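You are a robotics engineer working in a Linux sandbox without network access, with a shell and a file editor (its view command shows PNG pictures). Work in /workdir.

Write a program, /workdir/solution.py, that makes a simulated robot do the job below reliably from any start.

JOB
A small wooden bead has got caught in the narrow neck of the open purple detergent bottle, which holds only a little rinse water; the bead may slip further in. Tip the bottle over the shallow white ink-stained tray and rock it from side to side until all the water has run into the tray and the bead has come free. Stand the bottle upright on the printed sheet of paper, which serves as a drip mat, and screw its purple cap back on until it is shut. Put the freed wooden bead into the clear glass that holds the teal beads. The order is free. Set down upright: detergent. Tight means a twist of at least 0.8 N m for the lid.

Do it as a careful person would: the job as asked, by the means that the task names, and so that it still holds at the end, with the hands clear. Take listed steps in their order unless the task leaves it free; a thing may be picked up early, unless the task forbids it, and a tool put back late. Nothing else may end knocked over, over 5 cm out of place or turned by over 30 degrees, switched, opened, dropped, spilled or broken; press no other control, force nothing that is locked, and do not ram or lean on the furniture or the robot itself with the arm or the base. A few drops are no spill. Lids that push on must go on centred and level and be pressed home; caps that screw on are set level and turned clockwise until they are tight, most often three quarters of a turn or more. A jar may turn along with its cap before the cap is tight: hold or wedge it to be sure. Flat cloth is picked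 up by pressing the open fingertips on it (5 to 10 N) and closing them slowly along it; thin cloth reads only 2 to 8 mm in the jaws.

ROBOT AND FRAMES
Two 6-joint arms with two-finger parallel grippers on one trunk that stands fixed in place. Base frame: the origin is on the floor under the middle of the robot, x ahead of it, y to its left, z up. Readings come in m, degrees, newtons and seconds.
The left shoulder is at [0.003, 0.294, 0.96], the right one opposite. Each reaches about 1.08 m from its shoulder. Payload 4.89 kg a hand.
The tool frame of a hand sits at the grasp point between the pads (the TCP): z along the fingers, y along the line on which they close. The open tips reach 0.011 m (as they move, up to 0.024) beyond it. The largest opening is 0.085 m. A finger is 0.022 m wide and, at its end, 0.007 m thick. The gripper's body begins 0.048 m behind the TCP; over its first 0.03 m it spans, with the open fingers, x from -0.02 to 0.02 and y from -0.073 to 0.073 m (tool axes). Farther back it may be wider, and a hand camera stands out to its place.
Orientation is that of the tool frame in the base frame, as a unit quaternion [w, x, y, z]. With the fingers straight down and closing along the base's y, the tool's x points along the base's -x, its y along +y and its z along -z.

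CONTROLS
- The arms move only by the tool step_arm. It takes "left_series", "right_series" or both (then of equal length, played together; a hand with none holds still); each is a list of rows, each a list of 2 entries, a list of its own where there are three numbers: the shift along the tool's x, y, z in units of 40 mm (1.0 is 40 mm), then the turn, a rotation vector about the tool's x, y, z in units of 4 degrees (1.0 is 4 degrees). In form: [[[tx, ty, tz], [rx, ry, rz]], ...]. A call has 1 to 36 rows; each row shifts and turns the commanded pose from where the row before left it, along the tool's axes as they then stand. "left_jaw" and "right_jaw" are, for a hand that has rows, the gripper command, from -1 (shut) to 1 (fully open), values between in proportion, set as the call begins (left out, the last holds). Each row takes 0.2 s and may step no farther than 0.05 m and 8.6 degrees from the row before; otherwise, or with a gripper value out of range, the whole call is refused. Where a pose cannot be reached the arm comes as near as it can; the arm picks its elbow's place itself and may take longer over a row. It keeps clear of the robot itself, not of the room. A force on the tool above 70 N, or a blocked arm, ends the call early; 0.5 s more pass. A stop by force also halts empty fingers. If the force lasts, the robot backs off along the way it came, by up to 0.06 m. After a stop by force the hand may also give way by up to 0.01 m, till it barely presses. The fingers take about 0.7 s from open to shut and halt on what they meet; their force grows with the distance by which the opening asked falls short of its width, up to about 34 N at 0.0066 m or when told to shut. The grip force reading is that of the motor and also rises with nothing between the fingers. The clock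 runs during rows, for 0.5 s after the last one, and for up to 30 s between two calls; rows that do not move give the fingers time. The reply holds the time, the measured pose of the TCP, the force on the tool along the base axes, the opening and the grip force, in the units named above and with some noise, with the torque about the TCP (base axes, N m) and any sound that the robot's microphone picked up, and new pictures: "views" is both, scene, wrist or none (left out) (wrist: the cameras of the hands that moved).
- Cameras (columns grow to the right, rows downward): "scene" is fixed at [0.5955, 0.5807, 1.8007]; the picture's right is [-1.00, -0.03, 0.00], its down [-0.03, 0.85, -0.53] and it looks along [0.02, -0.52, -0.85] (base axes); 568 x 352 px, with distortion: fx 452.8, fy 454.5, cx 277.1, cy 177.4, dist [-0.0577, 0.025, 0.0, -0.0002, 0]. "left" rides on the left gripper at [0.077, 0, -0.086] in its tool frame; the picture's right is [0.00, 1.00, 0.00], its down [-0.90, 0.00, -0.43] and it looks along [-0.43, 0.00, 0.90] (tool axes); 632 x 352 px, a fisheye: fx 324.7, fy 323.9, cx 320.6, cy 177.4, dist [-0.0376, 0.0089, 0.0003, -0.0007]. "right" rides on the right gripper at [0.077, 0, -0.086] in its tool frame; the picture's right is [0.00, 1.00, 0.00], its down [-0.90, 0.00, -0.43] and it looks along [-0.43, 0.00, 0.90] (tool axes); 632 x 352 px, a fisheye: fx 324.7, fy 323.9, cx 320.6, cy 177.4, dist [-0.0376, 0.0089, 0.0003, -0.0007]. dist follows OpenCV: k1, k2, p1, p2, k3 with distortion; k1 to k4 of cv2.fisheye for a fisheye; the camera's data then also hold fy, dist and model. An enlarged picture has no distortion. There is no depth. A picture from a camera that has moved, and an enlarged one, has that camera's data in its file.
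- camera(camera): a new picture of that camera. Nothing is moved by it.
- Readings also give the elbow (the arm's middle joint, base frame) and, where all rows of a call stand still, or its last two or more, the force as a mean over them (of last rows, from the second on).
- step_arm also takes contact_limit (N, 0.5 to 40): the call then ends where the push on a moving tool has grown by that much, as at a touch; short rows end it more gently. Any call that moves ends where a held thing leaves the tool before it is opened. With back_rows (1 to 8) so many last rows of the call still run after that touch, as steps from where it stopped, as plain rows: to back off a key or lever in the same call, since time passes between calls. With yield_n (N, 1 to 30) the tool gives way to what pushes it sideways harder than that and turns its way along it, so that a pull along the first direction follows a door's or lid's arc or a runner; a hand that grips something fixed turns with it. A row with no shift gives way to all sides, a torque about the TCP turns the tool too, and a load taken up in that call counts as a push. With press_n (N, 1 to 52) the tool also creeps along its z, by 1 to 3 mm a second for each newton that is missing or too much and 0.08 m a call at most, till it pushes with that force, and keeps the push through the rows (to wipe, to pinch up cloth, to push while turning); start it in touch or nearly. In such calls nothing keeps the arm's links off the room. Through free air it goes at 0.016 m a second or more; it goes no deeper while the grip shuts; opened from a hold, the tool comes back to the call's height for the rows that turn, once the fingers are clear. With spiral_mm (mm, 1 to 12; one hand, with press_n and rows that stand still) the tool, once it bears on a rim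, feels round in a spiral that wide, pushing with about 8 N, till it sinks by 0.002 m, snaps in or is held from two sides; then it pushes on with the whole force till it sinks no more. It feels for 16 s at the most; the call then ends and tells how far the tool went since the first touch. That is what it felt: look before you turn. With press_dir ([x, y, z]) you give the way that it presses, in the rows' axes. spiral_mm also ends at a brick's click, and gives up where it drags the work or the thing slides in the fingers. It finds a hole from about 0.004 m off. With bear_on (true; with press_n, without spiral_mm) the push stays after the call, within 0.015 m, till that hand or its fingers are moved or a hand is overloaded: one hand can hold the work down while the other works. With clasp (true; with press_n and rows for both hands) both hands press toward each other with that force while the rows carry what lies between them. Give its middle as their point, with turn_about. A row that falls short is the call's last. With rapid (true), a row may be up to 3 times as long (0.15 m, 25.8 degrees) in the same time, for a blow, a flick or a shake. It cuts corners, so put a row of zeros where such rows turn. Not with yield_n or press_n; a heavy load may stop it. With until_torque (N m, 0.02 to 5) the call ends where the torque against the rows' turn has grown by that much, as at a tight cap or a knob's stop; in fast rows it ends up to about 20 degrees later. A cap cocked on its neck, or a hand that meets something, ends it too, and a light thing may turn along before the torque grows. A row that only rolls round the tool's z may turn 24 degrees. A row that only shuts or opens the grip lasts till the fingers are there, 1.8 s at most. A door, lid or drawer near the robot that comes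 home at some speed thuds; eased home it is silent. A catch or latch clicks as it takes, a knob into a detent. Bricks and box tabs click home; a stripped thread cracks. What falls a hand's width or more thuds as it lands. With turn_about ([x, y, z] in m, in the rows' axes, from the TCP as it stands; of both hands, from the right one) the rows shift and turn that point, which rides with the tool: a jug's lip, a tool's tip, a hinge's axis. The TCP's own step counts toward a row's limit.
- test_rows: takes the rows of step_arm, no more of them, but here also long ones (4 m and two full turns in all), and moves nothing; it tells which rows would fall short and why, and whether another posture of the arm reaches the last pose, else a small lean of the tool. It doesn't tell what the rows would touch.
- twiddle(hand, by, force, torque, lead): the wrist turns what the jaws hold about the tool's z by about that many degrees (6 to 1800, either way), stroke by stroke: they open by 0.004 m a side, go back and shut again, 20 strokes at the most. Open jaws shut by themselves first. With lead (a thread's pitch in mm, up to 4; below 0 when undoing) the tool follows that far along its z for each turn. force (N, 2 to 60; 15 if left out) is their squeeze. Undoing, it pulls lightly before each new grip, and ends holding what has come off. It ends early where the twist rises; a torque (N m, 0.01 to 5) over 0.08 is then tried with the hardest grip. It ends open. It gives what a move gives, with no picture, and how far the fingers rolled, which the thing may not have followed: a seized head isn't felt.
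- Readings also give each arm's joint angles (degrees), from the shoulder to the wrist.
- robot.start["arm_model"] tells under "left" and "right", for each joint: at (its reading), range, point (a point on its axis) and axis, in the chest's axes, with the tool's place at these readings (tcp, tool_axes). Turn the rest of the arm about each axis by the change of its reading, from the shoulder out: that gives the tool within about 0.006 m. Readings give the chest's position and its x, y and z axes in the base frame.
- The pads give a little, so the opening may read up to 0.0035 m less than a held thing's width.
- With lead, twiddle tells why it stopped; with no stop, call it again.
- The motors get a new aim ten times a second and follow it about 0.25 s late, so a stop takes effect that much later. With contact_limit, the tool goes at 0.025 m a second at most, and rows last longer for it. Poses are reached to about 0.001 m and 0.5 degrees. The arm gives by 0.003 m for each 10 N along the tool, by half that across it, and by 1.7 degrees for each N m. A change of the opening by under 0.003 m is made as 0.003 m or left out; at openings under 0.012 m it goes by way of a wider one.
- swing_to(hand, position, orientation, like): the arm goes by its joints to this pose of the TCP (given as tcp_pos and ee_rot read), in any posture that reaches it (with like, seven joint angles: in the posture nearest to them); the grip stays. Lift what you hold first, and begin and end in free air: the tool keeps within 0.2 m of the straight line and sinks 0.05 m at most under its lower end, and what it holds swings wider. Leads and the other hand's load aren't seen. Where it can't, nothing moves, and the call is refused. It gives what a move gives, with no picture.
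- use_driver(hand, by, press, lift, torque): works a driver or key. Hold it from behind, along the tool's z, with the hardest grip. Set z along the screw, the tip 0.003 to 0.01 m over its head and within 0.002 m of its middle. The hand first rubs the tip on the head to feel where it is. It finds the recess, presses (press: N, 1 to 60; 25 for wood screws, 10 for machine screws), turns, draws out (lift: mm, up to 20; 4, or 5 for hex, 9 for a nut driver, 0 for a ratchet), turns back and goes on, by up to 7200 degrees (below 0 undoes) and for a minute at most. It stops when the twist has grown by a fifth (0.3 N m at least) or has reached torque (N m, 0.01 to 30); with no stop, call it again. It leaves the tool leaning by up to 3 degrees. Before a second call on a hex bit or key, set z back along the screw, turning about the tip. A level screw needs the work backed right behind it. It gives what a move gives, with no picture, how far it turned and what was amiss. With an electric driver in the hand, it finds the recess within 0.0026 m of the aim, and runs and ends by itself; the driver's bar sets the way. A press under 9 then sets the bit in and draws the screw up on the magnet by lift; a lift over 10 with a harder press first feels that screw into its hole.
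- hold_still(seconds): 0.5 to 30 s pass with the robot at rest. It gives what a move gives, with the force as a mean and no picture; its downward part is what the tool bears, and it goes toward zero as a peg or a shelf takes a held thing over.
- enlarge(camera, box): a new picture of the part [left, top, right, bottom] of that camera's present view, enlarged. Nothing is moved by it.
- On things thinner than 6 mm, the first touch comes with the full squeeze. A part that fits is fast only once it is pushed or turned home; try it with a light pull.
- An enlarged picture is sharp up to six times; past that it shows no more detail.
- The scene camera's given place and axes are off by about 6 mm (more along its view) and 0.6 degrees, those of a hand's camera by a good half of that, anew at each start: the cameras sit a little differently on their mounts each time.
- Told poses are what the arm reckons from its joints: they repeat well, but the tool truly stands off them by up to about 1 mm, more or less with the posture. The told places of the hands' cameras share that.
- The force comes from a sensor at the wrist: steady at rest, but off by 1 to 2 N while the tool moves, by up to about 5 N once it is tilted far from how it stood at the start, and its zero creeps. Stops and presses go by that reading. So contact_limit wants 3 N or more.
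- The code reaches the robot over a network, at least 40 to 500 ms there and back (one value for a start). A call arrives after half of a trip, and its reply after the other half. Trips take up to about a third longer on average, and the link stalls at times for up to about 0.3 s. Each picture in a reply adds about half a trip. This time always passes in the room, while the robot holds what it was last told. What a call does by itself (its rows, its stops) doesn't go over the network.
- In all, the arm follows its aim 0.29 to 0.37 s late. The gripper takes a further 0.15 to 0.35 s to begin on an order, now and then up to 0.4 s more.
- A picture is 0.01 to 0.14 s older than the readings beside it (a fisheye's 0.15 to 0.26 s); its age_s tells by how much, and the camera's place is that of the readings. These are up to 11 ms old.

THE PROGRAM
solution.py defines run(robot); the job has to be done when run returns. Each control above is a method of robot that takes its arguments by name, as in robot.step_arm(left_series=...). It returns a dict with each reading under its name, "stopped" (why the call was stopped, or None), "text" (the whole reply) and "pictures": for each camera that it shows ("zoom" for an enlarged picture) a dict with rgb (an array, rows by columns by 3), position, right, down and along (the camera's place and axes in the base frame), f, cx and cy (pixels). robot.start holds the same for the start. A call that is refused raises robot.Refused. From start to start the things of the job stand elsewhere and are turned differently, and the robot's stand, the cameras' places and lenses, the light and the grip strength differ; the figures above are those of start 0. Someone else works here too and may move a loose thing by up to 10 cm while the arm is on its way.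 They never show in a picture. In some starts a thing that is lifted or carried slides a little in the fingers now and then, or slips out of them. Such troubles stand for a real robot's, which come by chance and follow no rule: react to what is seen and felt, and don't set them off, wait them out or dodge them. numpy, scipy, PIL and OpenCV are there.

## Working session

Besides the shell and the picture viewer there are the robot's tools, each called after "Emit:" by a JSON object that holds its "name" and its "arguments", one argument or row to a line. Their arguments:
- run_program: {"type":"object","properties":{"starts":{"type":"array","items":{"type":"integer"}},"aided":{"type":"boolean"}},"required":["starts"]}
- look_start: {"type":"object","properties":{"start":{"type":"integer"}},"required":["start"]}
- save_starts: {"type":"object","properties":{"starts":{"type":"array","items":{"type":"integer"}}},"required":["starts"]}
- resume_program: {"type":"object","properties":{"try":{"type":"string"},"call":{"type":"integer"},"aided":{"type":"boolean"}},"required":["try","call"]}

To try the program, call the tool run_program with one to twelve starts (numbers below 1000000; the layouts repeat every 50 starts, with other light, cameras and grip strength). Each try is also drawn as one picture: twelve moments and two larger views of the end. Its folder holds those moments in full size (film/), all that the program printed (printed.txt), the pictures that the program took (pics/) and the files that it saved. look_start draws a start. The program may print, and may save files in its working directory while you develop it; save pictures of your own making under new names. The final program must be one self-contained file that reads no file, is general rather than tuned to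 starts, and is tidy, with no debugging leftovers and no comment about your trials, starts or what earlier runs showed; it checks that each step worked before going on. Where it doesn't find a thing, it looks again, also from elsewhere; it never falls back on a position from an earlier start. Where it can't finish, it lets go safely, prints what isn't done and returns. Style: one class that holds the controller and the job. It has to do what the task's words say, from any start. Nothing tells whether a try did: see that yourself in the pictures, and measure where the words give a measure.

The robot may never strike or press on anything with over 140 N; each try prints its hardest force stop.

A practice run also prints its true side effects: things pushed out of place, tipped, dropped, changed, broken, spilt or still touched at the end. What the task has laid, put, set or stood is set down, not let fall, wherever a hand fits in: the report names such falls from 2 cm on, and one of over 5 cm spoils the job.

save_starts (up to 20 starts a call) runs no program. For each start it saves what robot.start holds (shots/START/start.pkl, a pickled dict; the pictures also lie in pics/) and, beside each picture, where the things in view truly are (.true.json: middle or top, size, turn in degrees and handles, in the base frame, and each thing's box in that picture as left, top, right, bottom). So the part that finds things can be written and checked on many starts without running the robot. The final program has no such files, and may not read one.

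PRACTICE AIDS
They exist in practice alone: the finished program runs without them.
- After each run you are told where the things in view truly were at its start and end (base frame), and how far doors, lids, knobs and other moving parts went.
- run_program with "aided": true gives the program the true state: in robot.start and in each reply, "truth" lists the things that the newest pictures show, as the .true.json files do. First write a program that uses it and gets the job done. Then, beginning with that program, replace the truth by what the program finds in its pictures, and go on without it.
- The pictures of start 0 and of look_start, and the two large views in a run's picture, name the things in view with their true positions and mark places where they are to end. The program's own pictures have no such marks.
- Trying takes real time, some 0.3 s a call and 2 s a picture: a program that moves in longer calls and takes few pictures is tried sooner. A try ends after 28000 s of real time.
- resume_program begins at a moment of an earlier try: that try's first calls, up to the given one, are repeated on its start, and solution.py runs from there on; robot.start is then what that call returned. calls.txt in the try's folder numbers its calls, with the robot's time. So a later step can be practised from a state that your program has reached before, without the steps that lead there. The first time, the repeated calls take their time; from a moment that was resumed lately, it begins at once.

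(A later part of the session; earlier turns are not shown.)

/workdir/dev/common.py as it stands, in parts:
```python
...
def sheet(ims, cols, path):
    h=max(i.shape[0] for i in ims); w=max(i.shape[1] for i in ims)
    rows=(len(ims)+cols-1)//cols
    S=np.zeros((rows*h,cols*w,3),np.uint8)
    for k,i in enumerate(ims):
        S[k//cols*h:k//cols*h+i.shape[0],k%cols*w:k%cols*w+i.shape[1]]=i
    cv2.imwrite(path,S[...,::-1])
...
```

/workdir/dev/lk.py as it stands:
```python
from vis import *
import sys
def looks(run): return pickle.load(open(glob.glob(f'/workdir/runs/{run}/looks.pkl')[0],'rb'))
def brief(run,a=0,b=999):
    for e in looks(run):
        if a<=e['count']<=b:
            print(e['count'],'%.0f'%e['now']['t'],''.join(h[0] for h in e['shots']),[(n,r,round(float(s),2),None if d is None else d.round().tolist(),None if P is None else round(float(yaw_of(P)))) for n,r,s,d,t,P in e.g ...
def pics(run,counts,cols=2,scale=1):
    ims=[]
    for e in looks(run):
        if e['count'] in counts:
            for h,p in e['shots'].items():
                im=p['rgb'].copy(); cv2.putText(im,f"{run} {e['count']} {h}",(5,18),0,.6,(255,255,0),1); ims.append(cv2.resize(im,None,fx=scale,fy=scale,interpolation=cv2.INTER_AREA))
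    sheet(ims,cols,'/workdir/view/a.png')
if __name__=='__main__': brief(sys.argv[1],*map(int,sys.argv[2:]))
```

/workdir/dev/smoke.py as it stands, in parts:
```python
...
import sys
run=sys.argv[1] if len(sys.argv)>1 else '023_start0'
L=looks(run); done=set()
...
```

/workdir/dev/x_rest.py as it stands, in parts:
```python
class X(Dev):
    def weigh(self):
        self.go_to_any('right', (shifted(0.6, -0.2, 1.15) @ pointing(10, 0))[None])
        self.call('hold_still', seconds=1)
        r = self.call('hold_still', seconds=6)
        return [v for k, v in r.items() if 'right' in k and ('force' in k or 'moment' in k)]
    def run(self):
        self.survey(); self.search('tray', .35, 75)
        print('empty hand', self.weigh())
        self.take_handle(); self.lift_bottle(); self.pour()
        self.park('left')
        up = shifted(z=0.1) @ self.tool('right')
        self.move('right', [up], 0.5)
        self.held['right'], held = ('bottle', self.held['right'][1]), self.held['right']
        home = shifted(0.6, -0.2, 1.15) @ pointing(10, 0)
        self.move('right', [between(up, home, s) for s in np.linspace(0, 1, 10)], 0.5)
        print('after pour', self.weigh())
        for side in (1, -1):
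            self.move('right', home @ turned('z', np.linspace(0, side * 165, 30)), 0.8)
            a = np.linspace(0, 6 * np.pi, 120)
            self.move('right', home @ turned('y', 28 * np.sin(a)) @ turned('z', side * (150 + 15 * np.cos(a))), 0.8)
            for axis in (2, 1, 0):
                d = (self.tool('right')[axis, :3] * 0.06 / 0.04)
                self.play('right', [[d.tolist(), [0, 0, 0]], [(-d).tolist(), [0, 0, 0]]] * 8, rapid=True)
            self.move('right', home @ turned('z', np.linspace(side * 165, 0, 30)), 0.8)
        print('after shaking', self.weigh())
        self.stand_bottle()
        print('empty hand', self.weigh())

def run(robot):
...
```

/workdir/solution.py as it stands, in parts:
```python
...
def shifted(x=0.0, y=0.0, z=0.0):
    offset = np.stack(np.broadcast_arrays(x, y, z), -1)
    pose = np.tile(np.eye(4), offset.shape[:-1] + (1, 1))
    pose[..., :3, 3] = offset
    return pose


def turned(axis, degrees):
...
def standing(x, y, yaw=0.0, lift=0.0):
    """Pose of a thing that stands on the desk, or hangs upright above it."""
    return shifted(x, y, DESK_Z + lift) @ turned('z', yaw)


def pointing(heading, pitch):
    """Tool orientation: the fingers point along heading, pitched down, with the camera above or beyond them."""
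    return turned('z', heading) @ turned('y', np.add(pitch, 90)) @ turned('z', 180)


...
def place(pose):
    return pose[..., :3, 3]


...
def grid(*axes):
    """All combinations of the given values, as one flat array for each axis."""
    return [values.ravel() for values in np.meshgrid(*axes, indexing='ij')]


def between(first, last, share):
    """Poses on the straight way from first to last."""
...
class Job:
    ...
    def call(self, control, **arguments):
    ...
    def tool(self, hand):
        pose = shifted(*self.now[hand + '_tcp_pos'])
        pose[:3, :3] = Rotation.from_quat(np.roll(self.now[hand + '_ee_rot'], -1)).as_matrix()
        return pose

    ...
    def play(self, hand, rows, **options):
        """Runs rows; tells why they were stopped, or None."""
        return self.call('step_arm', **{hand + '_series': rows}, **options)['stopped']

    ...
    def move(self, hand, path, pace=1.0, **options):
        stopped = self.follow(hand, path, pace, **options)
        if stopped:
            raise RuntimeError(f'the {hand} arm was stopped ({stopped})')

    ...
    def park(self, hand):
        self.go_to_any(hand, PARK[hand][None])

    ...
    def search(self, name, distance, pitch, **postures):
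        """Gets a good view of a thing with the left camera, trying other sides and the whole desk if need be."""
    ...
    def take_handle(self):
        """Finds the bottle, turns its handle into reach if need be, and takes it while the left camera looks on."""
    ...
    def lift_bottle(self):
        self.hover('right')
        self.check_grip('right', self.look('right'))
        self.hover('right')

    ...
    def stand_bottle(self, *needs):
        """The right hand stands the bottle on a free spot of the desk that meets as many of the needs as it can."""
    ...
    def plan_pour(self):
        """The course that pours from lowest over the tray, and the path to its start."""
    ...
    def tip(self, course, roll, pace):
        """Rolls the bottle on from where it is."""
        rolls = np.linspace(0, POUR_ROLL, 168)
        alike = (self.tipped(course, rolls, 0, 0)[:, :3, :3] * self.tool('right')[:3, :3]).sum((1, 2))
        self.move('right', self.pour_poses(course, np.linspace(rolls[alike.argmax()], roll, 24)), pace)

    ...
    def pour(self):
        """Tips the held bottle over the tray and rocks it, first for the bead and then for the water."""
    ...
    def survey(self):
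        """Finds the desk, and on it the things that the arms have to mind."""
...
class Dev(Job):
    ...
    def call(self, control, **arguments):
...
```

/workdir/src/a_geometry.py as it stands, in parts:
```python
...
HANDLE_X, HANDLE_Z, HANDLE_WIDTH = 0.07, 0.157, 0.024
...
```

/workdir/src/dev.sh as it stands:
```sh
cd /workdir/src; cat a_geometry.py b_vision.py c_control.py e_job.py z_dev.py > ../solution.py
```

Emit:
{"name": "run_program", "arguments": {
  "starts": [8,34,36,5],
  "aided": true
}}

```text
start 8: the program ran to its end; ended at 300 s after 93 calls; force stops 0; side effects: none; picture: runs/026_start8/film.png
truly, at the start (base frame, m): laundry detergent middle [0.912, -0.07, 0.881], turned -121.0 degrees; mixing tray middle [0.839, 0.285, 0.748], turned 66.0 degrees; paper sheet middle [1.082, -0.212, 0.74], its own corners [[0.906, -0.222, 0.74], [1.048, -0.385, 0.74], [1.258, -0.202, 0.74], [1.116, -0.039, 0.74]], 100% lying open; wooden bead middle [0.917, -0.062, 0.99], turned 149.0 degrees; bead jar middle [0.559, 0.243, 0.786], turned -116.0 degrees
truly, at the end (base frame, m): laundry detergent middle [0.937, -0.072, 0.881], turned -163.0 degrees; mixing tray middle [0.839, 0.285, 0.748], turned 66.0 degrees; paper sheet middle [1.082, -0.212, 0.74], its own corners [[0.906, -0.222, 0.74], [1.048, -0.385, 0.74], [1.258, -0.202, 0.74], [1.116, -0.039, 0.74]], 100% lying open; wooden bead middle [0.849, 0.287, 0.753], turned 147.0 degrees; bead jar middle [0.559, 0.243, 0.786], turned -116.0 degrees
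empty hand [[0.0, -2.3, 0.9], [0.04, -2.68, 0.87], [-0.09, 0.11, 0.38], 0.0]
after pour [[-0.3, -1.9, -0.9], [-0.08, -2.38, -0.62], [-0.11, 0.15, 0.3], 40.9]
after shaking [[-0.3, -2.8, -0.5], [-0.24, -2.59, -0.3], [-0.11, 0.23, 0.44], 40.3]
empty hand [[0.2, -2.9, 1.3], [0.11, -2.94, 1.03], [-0.1, 0.13, 0.46], 0.0]

start 34: the program crashed; ended at 14 s after 6 calls; force stops 0; side effects: none; picture: runs/026_start34/film.png
truly, at the start (base frame, m): laundry detergent middle [0.829, -0.049, 0.881], turned -163.0 degrees; mixing tray middle [0.633, 0.09, 0.748], turned -114.0 degrees; paper sheet middle [1.011, -0.212, 0.74], its own corners [[0.835, -0.222, 0.74], [0.977, -0.385, 0.74], [1.187, -0.202, 0.74], [1.046, -0.039, 0.74]], 100% lying open; wooden bead middle [0.838, -0.046, 0.99], turned 107.0 degrees; bead jar middle [0.691, 0.261, 0.786], turned 21.0 degrees
truly, at the end (base frame, m): laundry detergent middle [0.829, -0.049, 0.881], turned -163.0 degrees; mixing tray middle [0.633, 0.09, 0.748], turned -114.0 degrees; paper sheet middle [1.011, -0.212, 0.74], its own corners [[0.835, -0.222, 0.74], [0.977, -0.385, 0.74], [1.187, -0.202, 0.74], [1.046, -0.039, 0.74]], 100% lying open; wooden bead middle [0.838, -0.046, 0.99], turned 107.0 degrees; bead jar middle [0.691, 0.261, 0.786], turned 21.0 degrees; lid middle [0.686, -0.021, 0.76], turned -45.0 degrees
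Traceback (most recent call last):
  File "solution.py", line 1495, in run
    X(robot).run()
    ~~~~~~~~~~~~^^
  File "solution.py", line 1473, in run
    print('empty hand', self.weigh())
                        ~~~~~~~~~~^^
  File "solution.py", line 1467, in weigh
    self.go_to_any('right', (shifted(0.6, -0.2, 1.15) @ pointing(10, 0))[None])
    ~~~~~~~~~~~~~~^^^^^^^^^^^^^^^^^^^^^^^^^^^^^^^^^^^^^^^^^^^^^^^^^^^^^^^^^^^^^
  File "solution.py", line 658, in go_to_any
    raise RuntimeError(f'the {hand} arm has no clear way')
RuntimeError: the right arm has no clear way

start 36: the program ran to its end; ended at 330 s after 93 calls; force stops 0; side effects: none; picture: runs/026_start36/film.png
truly, at the start (base frame, m): laundry detergent middle [0.937, 0.032, 0.881], turned -119.0 degrees; mixing tray middle [0.724, 0.334, 0.748], turned 101.0 degrees; paper sheet middle [1.011, -0.212, 0.74], its own corners [[0.835, -0.222, 0.74], [0.977, -0.385, 0.74], [1.187, -0.202, 0.74], [1.046, -0.039, 0.74]], 100% lying open; wooden bead middle [0.942, 0.041, 0.99], turned 151.0 degrees; bead jar middle [0.357, 0.32, 0.786], turned -151.0 degrees
truly, at the end (base frame, m): laundry detergent middle [0.869, -0.076, 0.881], turned -164.0 degrees; mixing tray middle [0.724, 0.334, 0.748], turned 101.0 degrees; paper sheet middle [1.011, -0.212, 0.74], its own corners [[0.835, -0.222, 0.74], [0.977, -0.385, 0.74], [1.187, -0.202, 0.74], [1.046, -0.039, 0.74]], 100% lying open; bead jar middle [0.357, 0.32, 0.786], turned -151.0 degrees; lid middle [0.686, -0.021, 0.76], turned -45.0 degrees
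empty hand [[-1.1, -2.3, -1.3], [-0.95, -2.29, -1.3], [0.11, -0.22, 0.32], 0.1]
after pour [[-0.9, -1.5, -2.6], [-0.74, -1.51, -2.76], [0.07, -0.08, 0.2], 41.4]
after shaking [[-0.5, -1.8, -2.7], [-0.71, -1.76, -2.73], [0.08, -0.1, 0.26], 42.0]
empty hand [[-0.3, -1.9, -1.6], [-0.25, -1.98, -1.31], [0.11, -0.26, 0.27], 0.1]

start 5: the program ran to its end; ended at 304 s after 92 calls; force stops 0; side effects: none; picture: runs/026_start5/film.png
truly, at the start (base frame, m): laundry detergent middle [0.849, 0.108, 0.881], turned -162.0 degrees; mixing tray middle [0.58, 0.132, 0.748], turned 100.0 degrees; paper sheet middle [1.011, -0.212, 0.74], its own corners [[0.835, -0.222, 0.74], [0.977, -0.385, 0.74], [1.187, -0.202, 0.74], [1.046, -0.039, 0.74]], 100% lying open; wooden bead middle [0.859, 0.111, 0.99], turned 108.0 degrees; bead jar middle [0.585, 0.4, 0.786], turned -40.0 degrees
truly, at the end (base frame, m): laundry detergent middle [0.87, -0.065, 0.881], turned -165.0 degrees; mixing tray middle [0.58, 0.132, 0.748], turned 100.0 degrees; paper sheet middle [1.011, -0.212, 0.74], its own corners [[0.835, -0.222, 0.74], [0.977, -0.385, 0.74], [1.187, -0.202, 0.74], [1.046, -0.039, 0.74]], 100% lying open; wooden bead middle [0.62, 0.104, 0.752], turned -1.0 degrees; bead jar middle [0.585, 0.4, 0.786], turned -40.0 degrees; lid middle [0.686, -0.021, 0.76], turned -45.0 degrees
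empty hand [[-1.7, 0.5, -1.5], [-1.93, 0.43, -1.41], [0.04, -0.2, -0.1], 0.1]
after pour [[-1.4, 1.1, -2.7], [-1.57, 1.08, -2.87], [0.02, -0.04, -0.19], 41.7]
after shaking [[-1.8, 0.8, -2.9], [-1.63, 0.91, -2.53], [0.02, -0.08, -0.16], 41.3]
empty hand [[-1.0, 0.5, -1.2], [-1.28, 0.51, -1.2], [0.05, -0.17, -0.07], 0.1]
```

```bash
cd /workdir/dev; python3 - <<'EOF'
s=open('x_rest.py').read()
s=s.replace("print('empty hand', self.weigh())\n        self.take","self.take").replace("        self.stand_bottle()\n        print('empty hand', self.weigh())\n","")
s=s.replace("self.lift_bottle(); self.pour()","""self.lift_bottle()
        course, path = self.plan_pour()
        self.park('left')
        self.move('right', path, 0.5)
        top = {8: 145, 7: 167, 5: 112}[int(self.at['tray'][0, 3] * 10)]
        self.tip(course, 90, 0.5); self.tip(course, top, 0.2); self.tip(course, 0, 0.8); print('poured to', top)""")
open('x_rest2.py','w').write(s)
EOF
sh ../src/dev.sh; cat x_rest2.py >> ../solution.py
```

```text
(no output)
```

Emit:
{"name": "run_program", "arguments": {
  "starts": [8,36,5],
  "aided": true
}}

```text
start 8: the program crashed; ended at 90 s after 30 calls; force stops 0; side effects: detergent is still touched; picture: runs/027_start8/film.png
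truly, at the start (base frame, m): laundry detergent middle [0.912, -0.07, 0.881], turned -121.0 degrees; mixing tray middle [0.839, 0.285, 0.748], turned 66.0 degrees; paper sheet middle [1.082, -0.212, 0.74], its own corners [[0.906, -0.222, 0.74], [1.048, -0.385, 0.74], [1.258, -0.202, 0.74], [1.116, -0.039, 0.74]], 100% lying open; wooden bead middle [0.917, -0.062, 0.99], turned 149.0 degrees; bead jar middle [0.559, 0.243, 0.786], turned -116.0 degrees
truly, at the end (base frame, m): laundry detergent middle [0.837, 0.284, 1.128], turned -120.0 degrees; mixing tray middle [0.839, 0.285, 0.748], turned 66.0 degrees; paper sheet middle [1.082, -0.212, 0.74], its own corners [[0.906, -0.222, 0.74], [1.048, -0.385, 0.74], [1.258, -0.202, 0.74], [1.116, -0.039, 0.74]], 100% lying open; wooden bead middle [0.83, 0.263, 0.753], turned 43.0 degrees; bead jar middle [0.559, 0.243, 0.786], turned -116.0 degrees
poured to 145
Traceback (most recent call last):
  File "solution.py", line 1497, in run
    X(robot).run()
    ~~~~~~~~~~~~^^
  File "solution.py", line 1481, in run
    self.move('right', [up], 0.5)
    ~~~~~~~~~^^^^^^^^^^^^^^^^^^^^
  File "solution.py", line 566, in move
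    raise RuntimeError(f'the {hand} arm was stopped ({stopped})')
RuntimeError: the right arm was stopped (fell short)

start 36: the program ran to its end; ended at 258 s after 62 calls; force stops 0; side effects: detergent is still touched; picture: runs/027_start36/film.png
truly, at the start (base frame, m): laundry detergent middle [0.937, 0.032, 0.881], turned -119.0 degrees; mixing tray middle [0.724, 0.334, 0.748], turned 101.0 degrees; paper sheet middle [1.011, -0.212, 0.74], its own corners [[0.835, -0.222, 0.74], [0.977, -0.385, 0.74], [1.187, -0.202, 0.74], [1.046, -0.039, 0.74]], 100% lying open; wooden bead middle [0.942, 0.041, 0.99], turned 151.0 degrees; bead jar middle [0.357, 0.32, 0.786], turned -151.0 degrees
truly, at the end (base frame, m): laundry detergent middle [0.67, -0.188, 1.141], turned -170.0 degrees; mixing tray middle [0.724, 0.334, 0.748], turned 101.0 degrees; paper sheet middle [1.011, -0.212, 0.74], its own corners [[0.835, -0.222, 0.74], [0.977, -0.385, 0.74], [1.187, -0.202, 0.74], [1.046, -0.039, 0.74]], 100% lying open; wooden bead middle [0.726, 0.356, 0.753], turned -89.0 degrees; bead jar middle [0.357, 0.32, 0.786], turned -151.0 degrees; lid middle [0.686, -0.021, 0.76], turned -45.0 degrees
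poured to 167
after pour [[-0.5, -1.1, -2.2], [-0.6, -1.2, -2.1], [0.08, -0.01, 0.17], 41.7]
after shaking [[-0.7, -2.0, -2.7], [-0.77, -2.0, -2.68], [0.08, -0.09, 0.28], 41.7]

start 5: the program ran to its end; ended at 224 s after 57 calls; force stops 0; side effects: spilled 17 ml or g; detergent is still touched; something was spilt; picture: runs/027_start5/film.png
truly, at the start (base frame, m): laundry detergent middle [0.849, 0.108, 0.881], turned -162.0 degrees; mixing tray middle [0.58, 0.132, 0.748], turned 100.0 degrees; paper sheet middle [1.011, -0.212, 0.74], its own corners [[0.835, -0.222, 0.74], [0.977, -0.385, 0.74], [1.187, -0.202, 0.74], [1.046, -0.039, 0.74]], 100% lying open; wooden bead middle [0.859, 0.111, 0.99], turned 108.0 degrees; bead jar middle [0.585, 0.4, 0.786], turned -40.0 degrees
truly, at the end (base frame, m): laundry detergent middle [0.669, -0.188, 1.141], turned -170.0 degrees; mixing tray middle [0.58, 0.132, 0.748], turned 100.0 degrees; paper sheet middle [1.011, -0.212, 0.74], its own corners [[0.835, -0.222, 0.74], [0.977, -0.385, 0.74], [1.187, -0.202, 0.74], [1.046, -0.039, 0.74]], 100% lying open; wooden bead middle [0.608, 0.086, 0.752], turned -59.0 degrees; bead jar middle [0.585, 0.4, 0.786], turned -40.0 degrees; lid middle [0.686, -0.021, 0.76], turned -45.0 degrees
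poured to 112
after pour [[-1.5, 0.9, -3.2], [-1.7, 1.12, -3.3], [0.02, -0.08, -0.14], 41.9]
after shaking [[-1.8, 0.6, -3.1], [-1.63, 0.66, -3.16], [0.03, -0.08, -0.11], 42.1]
```

```bash
cd /workdir/dev; python3 - <<'EOF'
from lk import *
ims=[]
for run in ('024_start13','024_start16','024_start21','024_start30','024_start11','023_start0'):
    for e in looks(run):
        if any(s[0]=='bead' for s in e.get('sightings',[])):
            p=e['shots']['left']; im=p['rgb'][60:300,200:440]; im=cv2.resize(im,None,fx=2,fy=2,interpolation=cv2.INTER_CUBIC); cv2.putText(im,run,(5,18),0,.6,(255,255,0),1); ims.append(im); break
sheet(ims,3,'/workdir/view/a.png')
EOF
```

```text
(no output)
```

View /workdir/view/a.png

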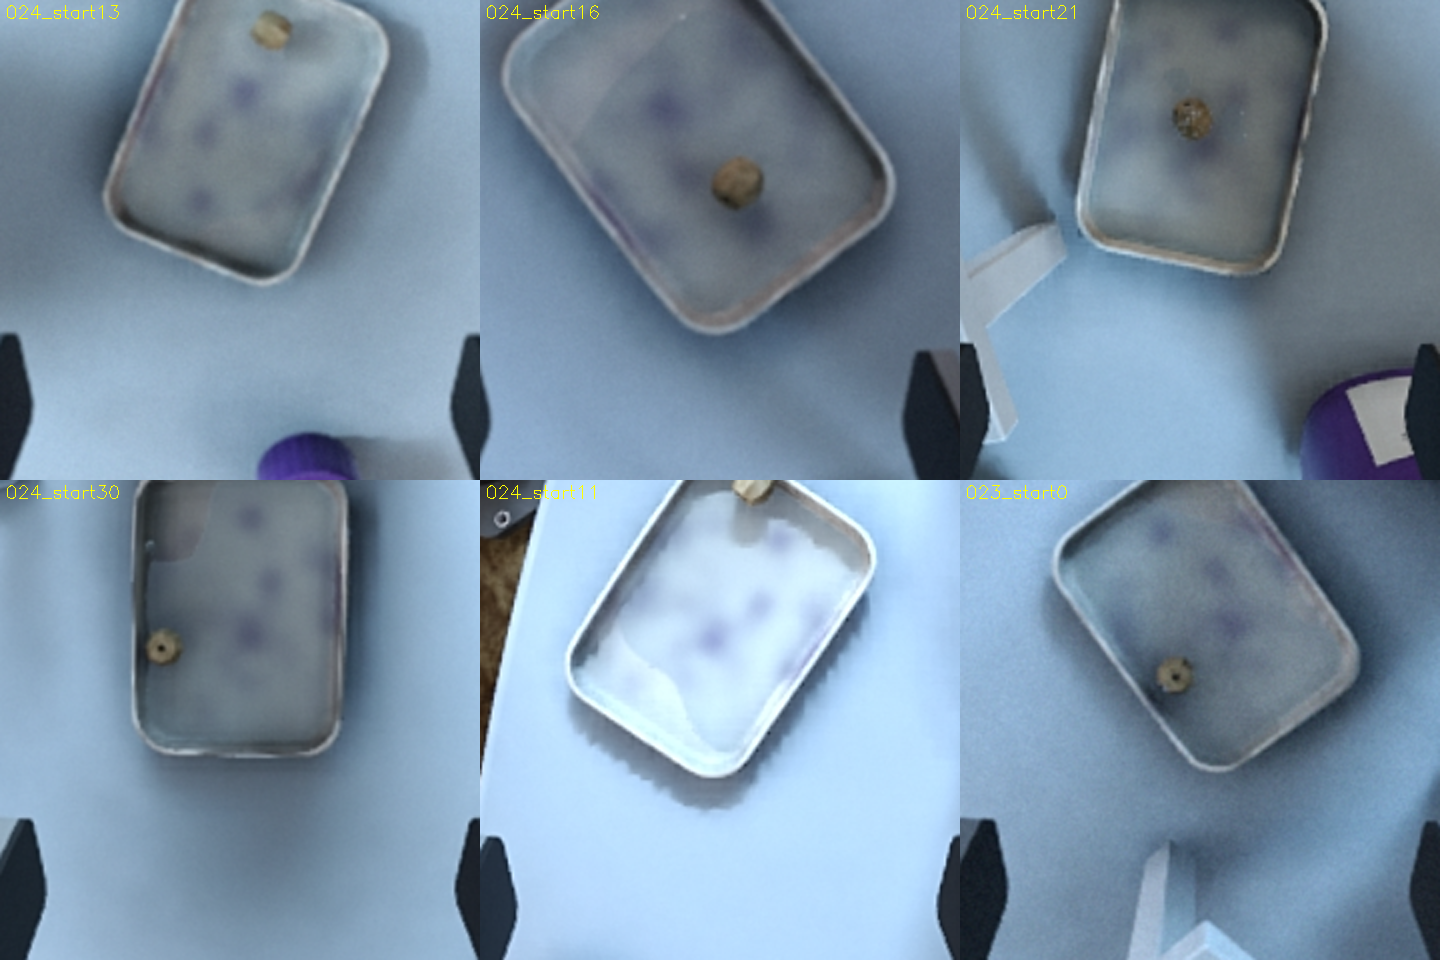

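```bash
cd /workdir/dev; cat > x_rest3.py <<'EOF'

SHAKE = False
class X(Dev):
    def has_moved(self, name, pictures):
        return False
    def run(self):
        self.survey(); self.search('tray', .35, 75)
        self.take_handle(); self.lift_bottle()
        spots = standing(*grid(np.arange(0.6, 0.85, 0.02), np.arange(0.0, 0.3, 0.02)))
        far = np.min([np.linalg.norm(place(spots) - place(self.at[n]), axis=1) for n in ('tray', 'glass', 'cap')], 0)
        inside = place(np.linalg.inv(self.at['desk']) @ spots)[:, 1]
        self.at['tray'] = spots[np.argmax(np.where((inside > 0.1) & (inside < 0.3), far, 0))]
        self.pour()
        self.call('hold_still', seconds=2)
        if SHAKE:
            self.park('left')
            home = shifted(0.6, -0.2, 1.15) @ pointing(10, 0)
            self.move('right', [between(self.tool('right'), home, s) for s in np.linspace(0, 1, 10)], 0.5)
            for side in (1, -1):
                self.move('right', home @ turned('z', np.linspace(0, side * 165, 30)), 0.8)
                a = np.linspace(0, 6 * np.pi, 120)
                self.move('right', home @ turned('y', 28 * np.sin(a)) @ turned('z', side * (150 + 15 * np.cos(a))), 0.8)
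                for axis in (2, 1, 0):
                    d = (self.tool('right')[axis, :3] * 0.06 / 0.04)
                    self.play('right', [[d.tolist(), [0, 0, 0]], [(-d).tolist(), [0, 0, 0]]] * 8, rapid=True)
                self.move('right', home @ turned('z', np.linspace(side * 165, 0, 30)), 0.8)

def run(robot):
    X(robot).run()
EOF
sh ../src/dev.sh; cat x_rest3.py >> ../solution.py
```

```text
(no output)
```

Emit:
{"name": "run_program", "arguments": {
  "starts": [5,8,36]
}}

```text
start 5: the program ran to its end; ended at 118 s after 49 calls; force stops 0; side effects: spilled 23 ml or g; detergent is still touched; something was spilt; picture: runs/028_start5/film.png
truly, at the start (base frame, m): laundry detergent middle [0.849, 0.108, 0.881], turned -162.0 degrees; mixing tray middle [0.58, 0.132, 0.748], turned 100.0 degrees; paper sheet middle [1.011, -0.212, 0.74], its own corners [[0.835, -0.222, 0.74], [0.977, -0.385, 0.74], [1.187, -0.202, 0.74], [1.046, -0.039, 0.74]], 100% lying open; wooden bead middle [0.859, 0.111, 0.99], turned 108.0 degrees; bead jar middle [0.585, 0.4, 0.786], turned -40.0 degrees
truly, at the end (base frame, m): laundry detergent middle [0.8, 0.181, 0.934], turned -110.0 degrees; mixing tray middle [0.58, 0.132, 0.748], turned 100.0 degrees; paper sheet middle [1.011, -0.212, 0.74], its own corners [[0.835, -0.222, 0.74], [0.977, -0.385, 0.74], [1.187, -0.202, 0.74], [1.046, -0.039, 0.74]], 100% lying open; bead jar middle [0.585, 0.4, 0.786], turned -40.0 degrees; keepsake box lid middle [0.82, 0.594, 0.828], turned -42.0 degrees

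start 8: the program ran to its end; ended at 116 s after 49 calls; force stops 0; side effects: spilled 24 ml or g; detergent is still touched; something was spilt; picture: runs/028_start8/film.png
truly, at the start (base frame, m): laundry detergent middle [0.912, -0.07, 0.881], turned -121.0 degrees; mixing tray middle [0.839, 0.285, 0.748], turned 66.0 degrees; paper sheet middle [1.082, -0.212, 0.74], its own corners [[0.906, -0.222, 0.74], [1.048, -0.385, 0.74], [1.258, -0.202, 0.74], [1.116, -0.039, 0.74]], 100% lying open; wooden bead middle [0.917, -0.062, 0.99], turned 149.0 degrees; bead jar middle [0.559, 0.243, 0.786], turned -116.0 degrees
truly, at the end (base frame, m): laundry detergent middle [0.724, 0.161, 0.935], turned -160.0 degrees; mixing tray middle [0.839, 0.285, 0.748], turned 66.0 degrees; paper sheet middle [1.082, -0.212, 0.74], its own corners [[0.906, -0.222, 0.74], [1.048, -0.385, 0.74], [1.258, -0.202, 0.74], [1.116, -0.039, 0.74]], 100% lying open; wooden bead middle [0.701, 0.131, 0.748], turned 167.0 degrees; bead jar middle [0.559, 0.243, 0.786], turned -116.0 degrees; lid middle [0.757, -0.021, 0.76], turned -45.0 degrees; keepsake box lid middle [0.891, 0.594, 0.828], turned -42.0 degrees; keepsake box middle [0.891, 0.594, 0.79], turned -42.0 degrees

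start 36: the program ran to its end; ended at 126 s after 49 calls; force stops 0; side effects: spilled 26 ml or g; detergent is still touched; something was spilt; picture: runs/028_start36/film.png
truly, at the start (base frame, m): laundry detergent middle [0.937, 0.032, 0.881], turned -119.0 degrees; mixing tray middle [0.724, 0.334, 0.748], turned 101.0 degrees; paper sheet middle [1.011, -0.212, 0.74], its own corners [[0.835, -0.222, 0.74], [0.977, -0.385, 0.74], [1.187, -0.202, 0.74], [1.046, -0.039, 0.74]], 100% lying open; wooden bead middle [0.942, 0.041, 0.99], turned 151.0 degrees; bead jar middle [0.357, 0.32, 0.786], turned -151.0 degrees
truly, at the end (base frame, m): laundry detergent middle [0.841, 0.141, 1.048], turned -111.0 degrees; mixing tray middle [0.724, 0.334, 0.748], turned 101.0 degrees; paper sheet middle [1.011, -0.212, 0.74], its own corners [[0.835, -0.222, 0.74], [0.977, -0.385, 0.74], [1.187, -0.202, 0.74], [1.046, -0.039, 0.74]], 100% lying open; wooden bead middle [0.801, 0.144, 0.749], turned -57.0 degrees; bead jar middle [0.357, 0.32, 0.786], turned -151.0 degrees; lid middle [0.686, -0.021, 0.76], turned -45.0 degrees; keepsake box lid middle [0.82, 0.594, 0.828], turned -42.0 degrees
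```

```bash
cd /workdir/dev; sh ../src/dev.sh; sed 's/SHAKE = False/SHAKE = True/; s/            self.park(.left.)/            self.pour(); self.park("left")/' x_rest3.py >> ../solution.py; tail -22 ../solution.py | head -12
```

```text
        self.take_handle(); self.lift_bottle()
        spots = standing(*grid(np.arange(0.6, 0.85, 0.02), np.arange(0.0, 0.3, 0.02)))
        far = np.min([np.linalg.norm(place(spots) - place(self.at[n]), axis=1) for n in ('tray', 'glass', 'cap')], 0)
        inside = place(np.linalg.inv(self.at['desk']) @ spots)[:, 1]
        self.at['tray'] = spots[np.argmax(np.where((inside > 0.1) & (inside < 0.3), far, 0))]
        self.pour()
        self.call('hold_still', seconds=2)
        if SHAKE:
            self.pour(); self.park("left")
            home = shifted(0.6, -0.2, 1.15) @ pointing(10, 0)
            self.move('right', [between(self.tool('right'), home, s) for s in np.linspace(0, 1, 10)], 0.5)
            for side in (1, -1):
```

Emit:
{"name": "run_program", "arguments": {
  "starts": [5,8,36],
  "aided": true
}}

```text
start 5: the program ran to its end; ended at 311 s after 101 calls; force stops 0; side effects: spilled 22 ml or g; detergent is still touched; something was spilt; picture: runs/029_start5/film.png
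truly, at the start (base frame, m): laundry detergent middle [0.849, 0.108, 0.881], turned -162.0 degrees; mixing tray middle [0.58, 0.132, 0.748], turned 100.0 degrees; paper sheet middle [1.011, -0.212, 0.74], its own corners [[0.835, -0.222, 0.74], [0.977, -0.385, 0.74], [1.187, -0.202, 0.74], [1.046, -0.039, 0.74]], 100% lying open; wooden bead middle [0.859, 0.111, 0.99], turned 108.0 degrees; bead jar middle [0.585, 0.4, 0.786], turned -40.0 degrees
truly, at the end (base frame, m): laundry detergent middle [0.67, -0.189, 1.142], turned -171.0 degrees; mixing tray middle [0.58, 0.132, 0.748], turned 100.0 degrees; paper sheet middle [1.011, -0.212, 0.74], its own corners [[0.835, -0.222, 0.74], [0.977, -0.385, 0.74], [1.187, -0.202, 0.74], [1.046, -0.039, 0.74]], 100% lying open; bead jar middle [0.585, 0.4, 0.786], turned -40.0 degrees; lid middle [0.686, -0.021, 0.76], turned -45.0 degrees

start 8: the program ran to its end; ended at 305 s after 101 calls; force stops 0; side effects: spilled 24 ml or g; detergent is still touched; something was spilt; picture: runs/029_start8/film.png
truly, at the start (base frame, m): laundry detergent middle [0.912, -0.07, 0.881], turned -121.0 degrees; mixing tray middle [0.839, 0.285, 0.748], turned 66.0 degrees; paper sheet middle [1.082, -0.212, 0.74], its own corners [[0.906, -0.222, 0.74], [1.048, -0.385, 0.74], [1.258, -0.202, 0.74], [1.116, -0.039, 0.74]], 100% lying open; wooden bead middle [0.917, -0.062, 0.99], turned 149.0 degrees; bead jar middle [0.559, 0.243, 0.786], turned -116.0 degrees
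truly, at the end (base frame, m): laundry detergent middle [0.669, -0.187, 1.142], turned -169.0 degrees; mixing tray middle [0.839, 0.285, 0.748], turned 66.0 degrees; paper sheet middle [1.082, -0.212, 0.74], its own corners [[0.906, -0.222, 0.74], [1.048, -0.385, 0.74], [1.258, -0.202, 0.74], [1.116, -0.039, 0.74]], 100% lying open; wooden bead middle [0.694, 0.188, 0.748], turned -125.0 degrees; bead jar middle [0.559, 0.243, 0.786], turned -116.0 degrees

start 36: the program ran to its end; ended at 334 s after 101 calls; force stops 0; side effects: spilled 26 ml or g; detergent is still touched; something was spilt; picture: runs/029_start36/film.png
truly, at the start (base frame, m): laundry detergent middle [0.937, 0.032, 0.881], turned -119.0 degrees; mixing tray middle [0.724, 0.334, 0.748], turned 101.0 degrees; paper sheet middle [1.011, -0.212, 0.74], its own corners [[0.835, -0.222, 0.74], [0.977, -0.385, 0.74], [1.187, -0.202, 0.74], [1.046, -0.039, 0.74]], 100% lying open; wooden bead middle [0.942, 0.041, 0.99], turned 151.0 degrees; bead jar middle [0.357, 0.32, 0.786], turned -151.0 degrees
truly, at the end (base frame, m): laundry detergent middle [0.67, -0.188, 1.142], turned -170.0 degrees; mixing tray middle [0.724, 0.334, 0.748], turned 101.0 degrees; paper sheet middle [1.011, -0.212, 0.74], its own corners [[0.835, -0.222, 0.74], [0.977, -0.385, 0.74], [1.187, -0.202, 0.74], [1.046, -0.039, 0.74]], 100% lying open; bead jar middle [0.357, 0.32, 0.786], turned -151.0 degrees; lid middle [0.686, -0.021, 0.76], turned -45.0 degrees
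```

```bash
cd /workdir/runs; ls 028_start8 028_start8/film 028_start8/pics | tr '\n' ' '; cd ../dev; python3 - <<'EOF'
from common import *
import glob,cv2
ims=[]
for r in ('028_start8','028_start5'):
    fs=sorted(glob.glob(f'/workdir/runs/{r}/pics/*left.png'))
    for f in fs[-2:]: ims.append(cv2.imread(f)[...,::-1].copy())
sheet(ims,2,'/workdir/view/a.png')
EOF
```

```text
028_start8: calls.txt film film.png pics printed.txt solution.py  028_start8/film: 00_0s.png 01_6s.png 02_21s.png 03_29s.png 04_46s.png 05_53s.png 06_70s.png 07_76s.png 08_86s.png 09_93s.png 10_113s.png 11_116s.png  028_start8/pics: 000_left.json 000_left.png 000_right.json 000_right.png 000_scene.json 000_scene.png 004_left.json 004_left.png 005_right.json 005_right.png 008_left.json 008_left.png 010_left.json 010_left.png 014_left.json 014_left.png 015_right.json 015_right.png 021_left.json 021_left.png 022_right.json 022_right.png 024_right.json 024_right.png 028_left.json 028_left.png 029_right.json 029_right.png 032_left.json 032_left.png 033_right.json 033_right.png 036_left.json 036_left.png 037_right.json 037_right.png 039_left.json 039_left.png 040_right.json 040_right.png 045_left.json 045_left.png 046_right.json 046_right.png 048_left.json 048_left.png 049_right.json 049_right.png 053_left.json 053_left.png 054_right.json 054_right.png 063_right.json 063_right.png 
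```

View /workdir/view/a.png

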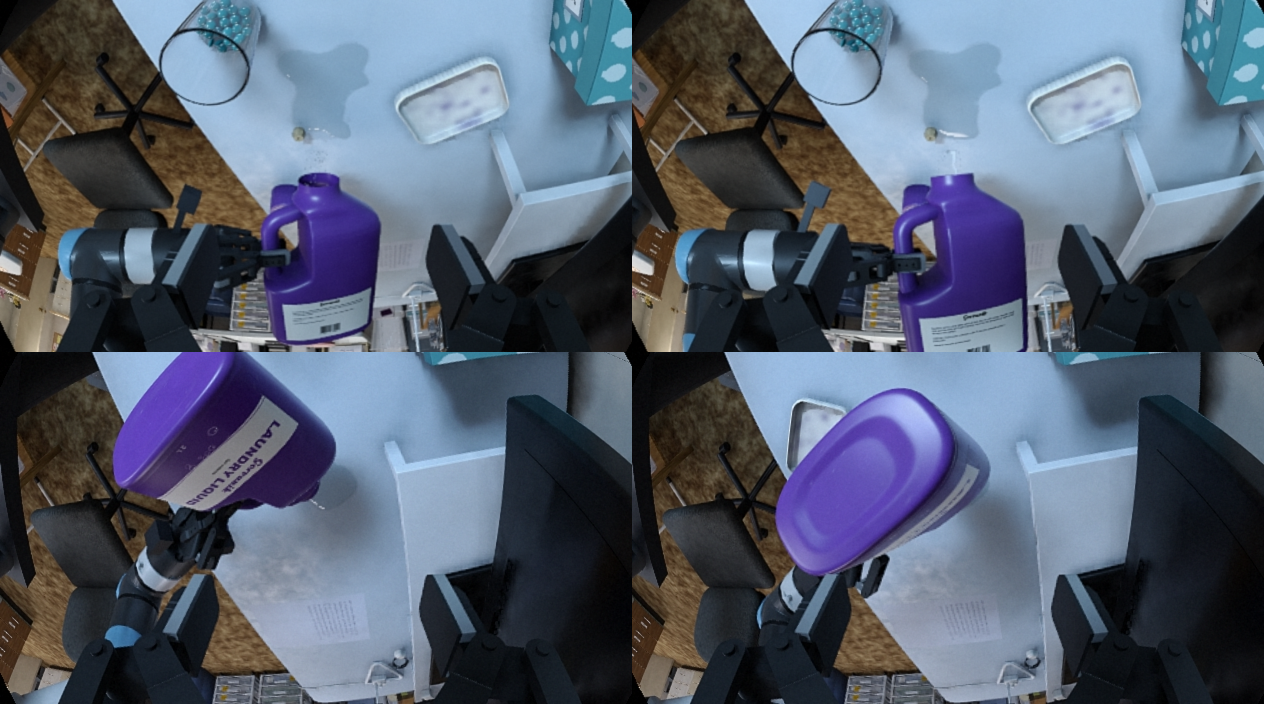

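```bash
cd /workdir
sh src/dev.sh
```

```text
(no output)
```

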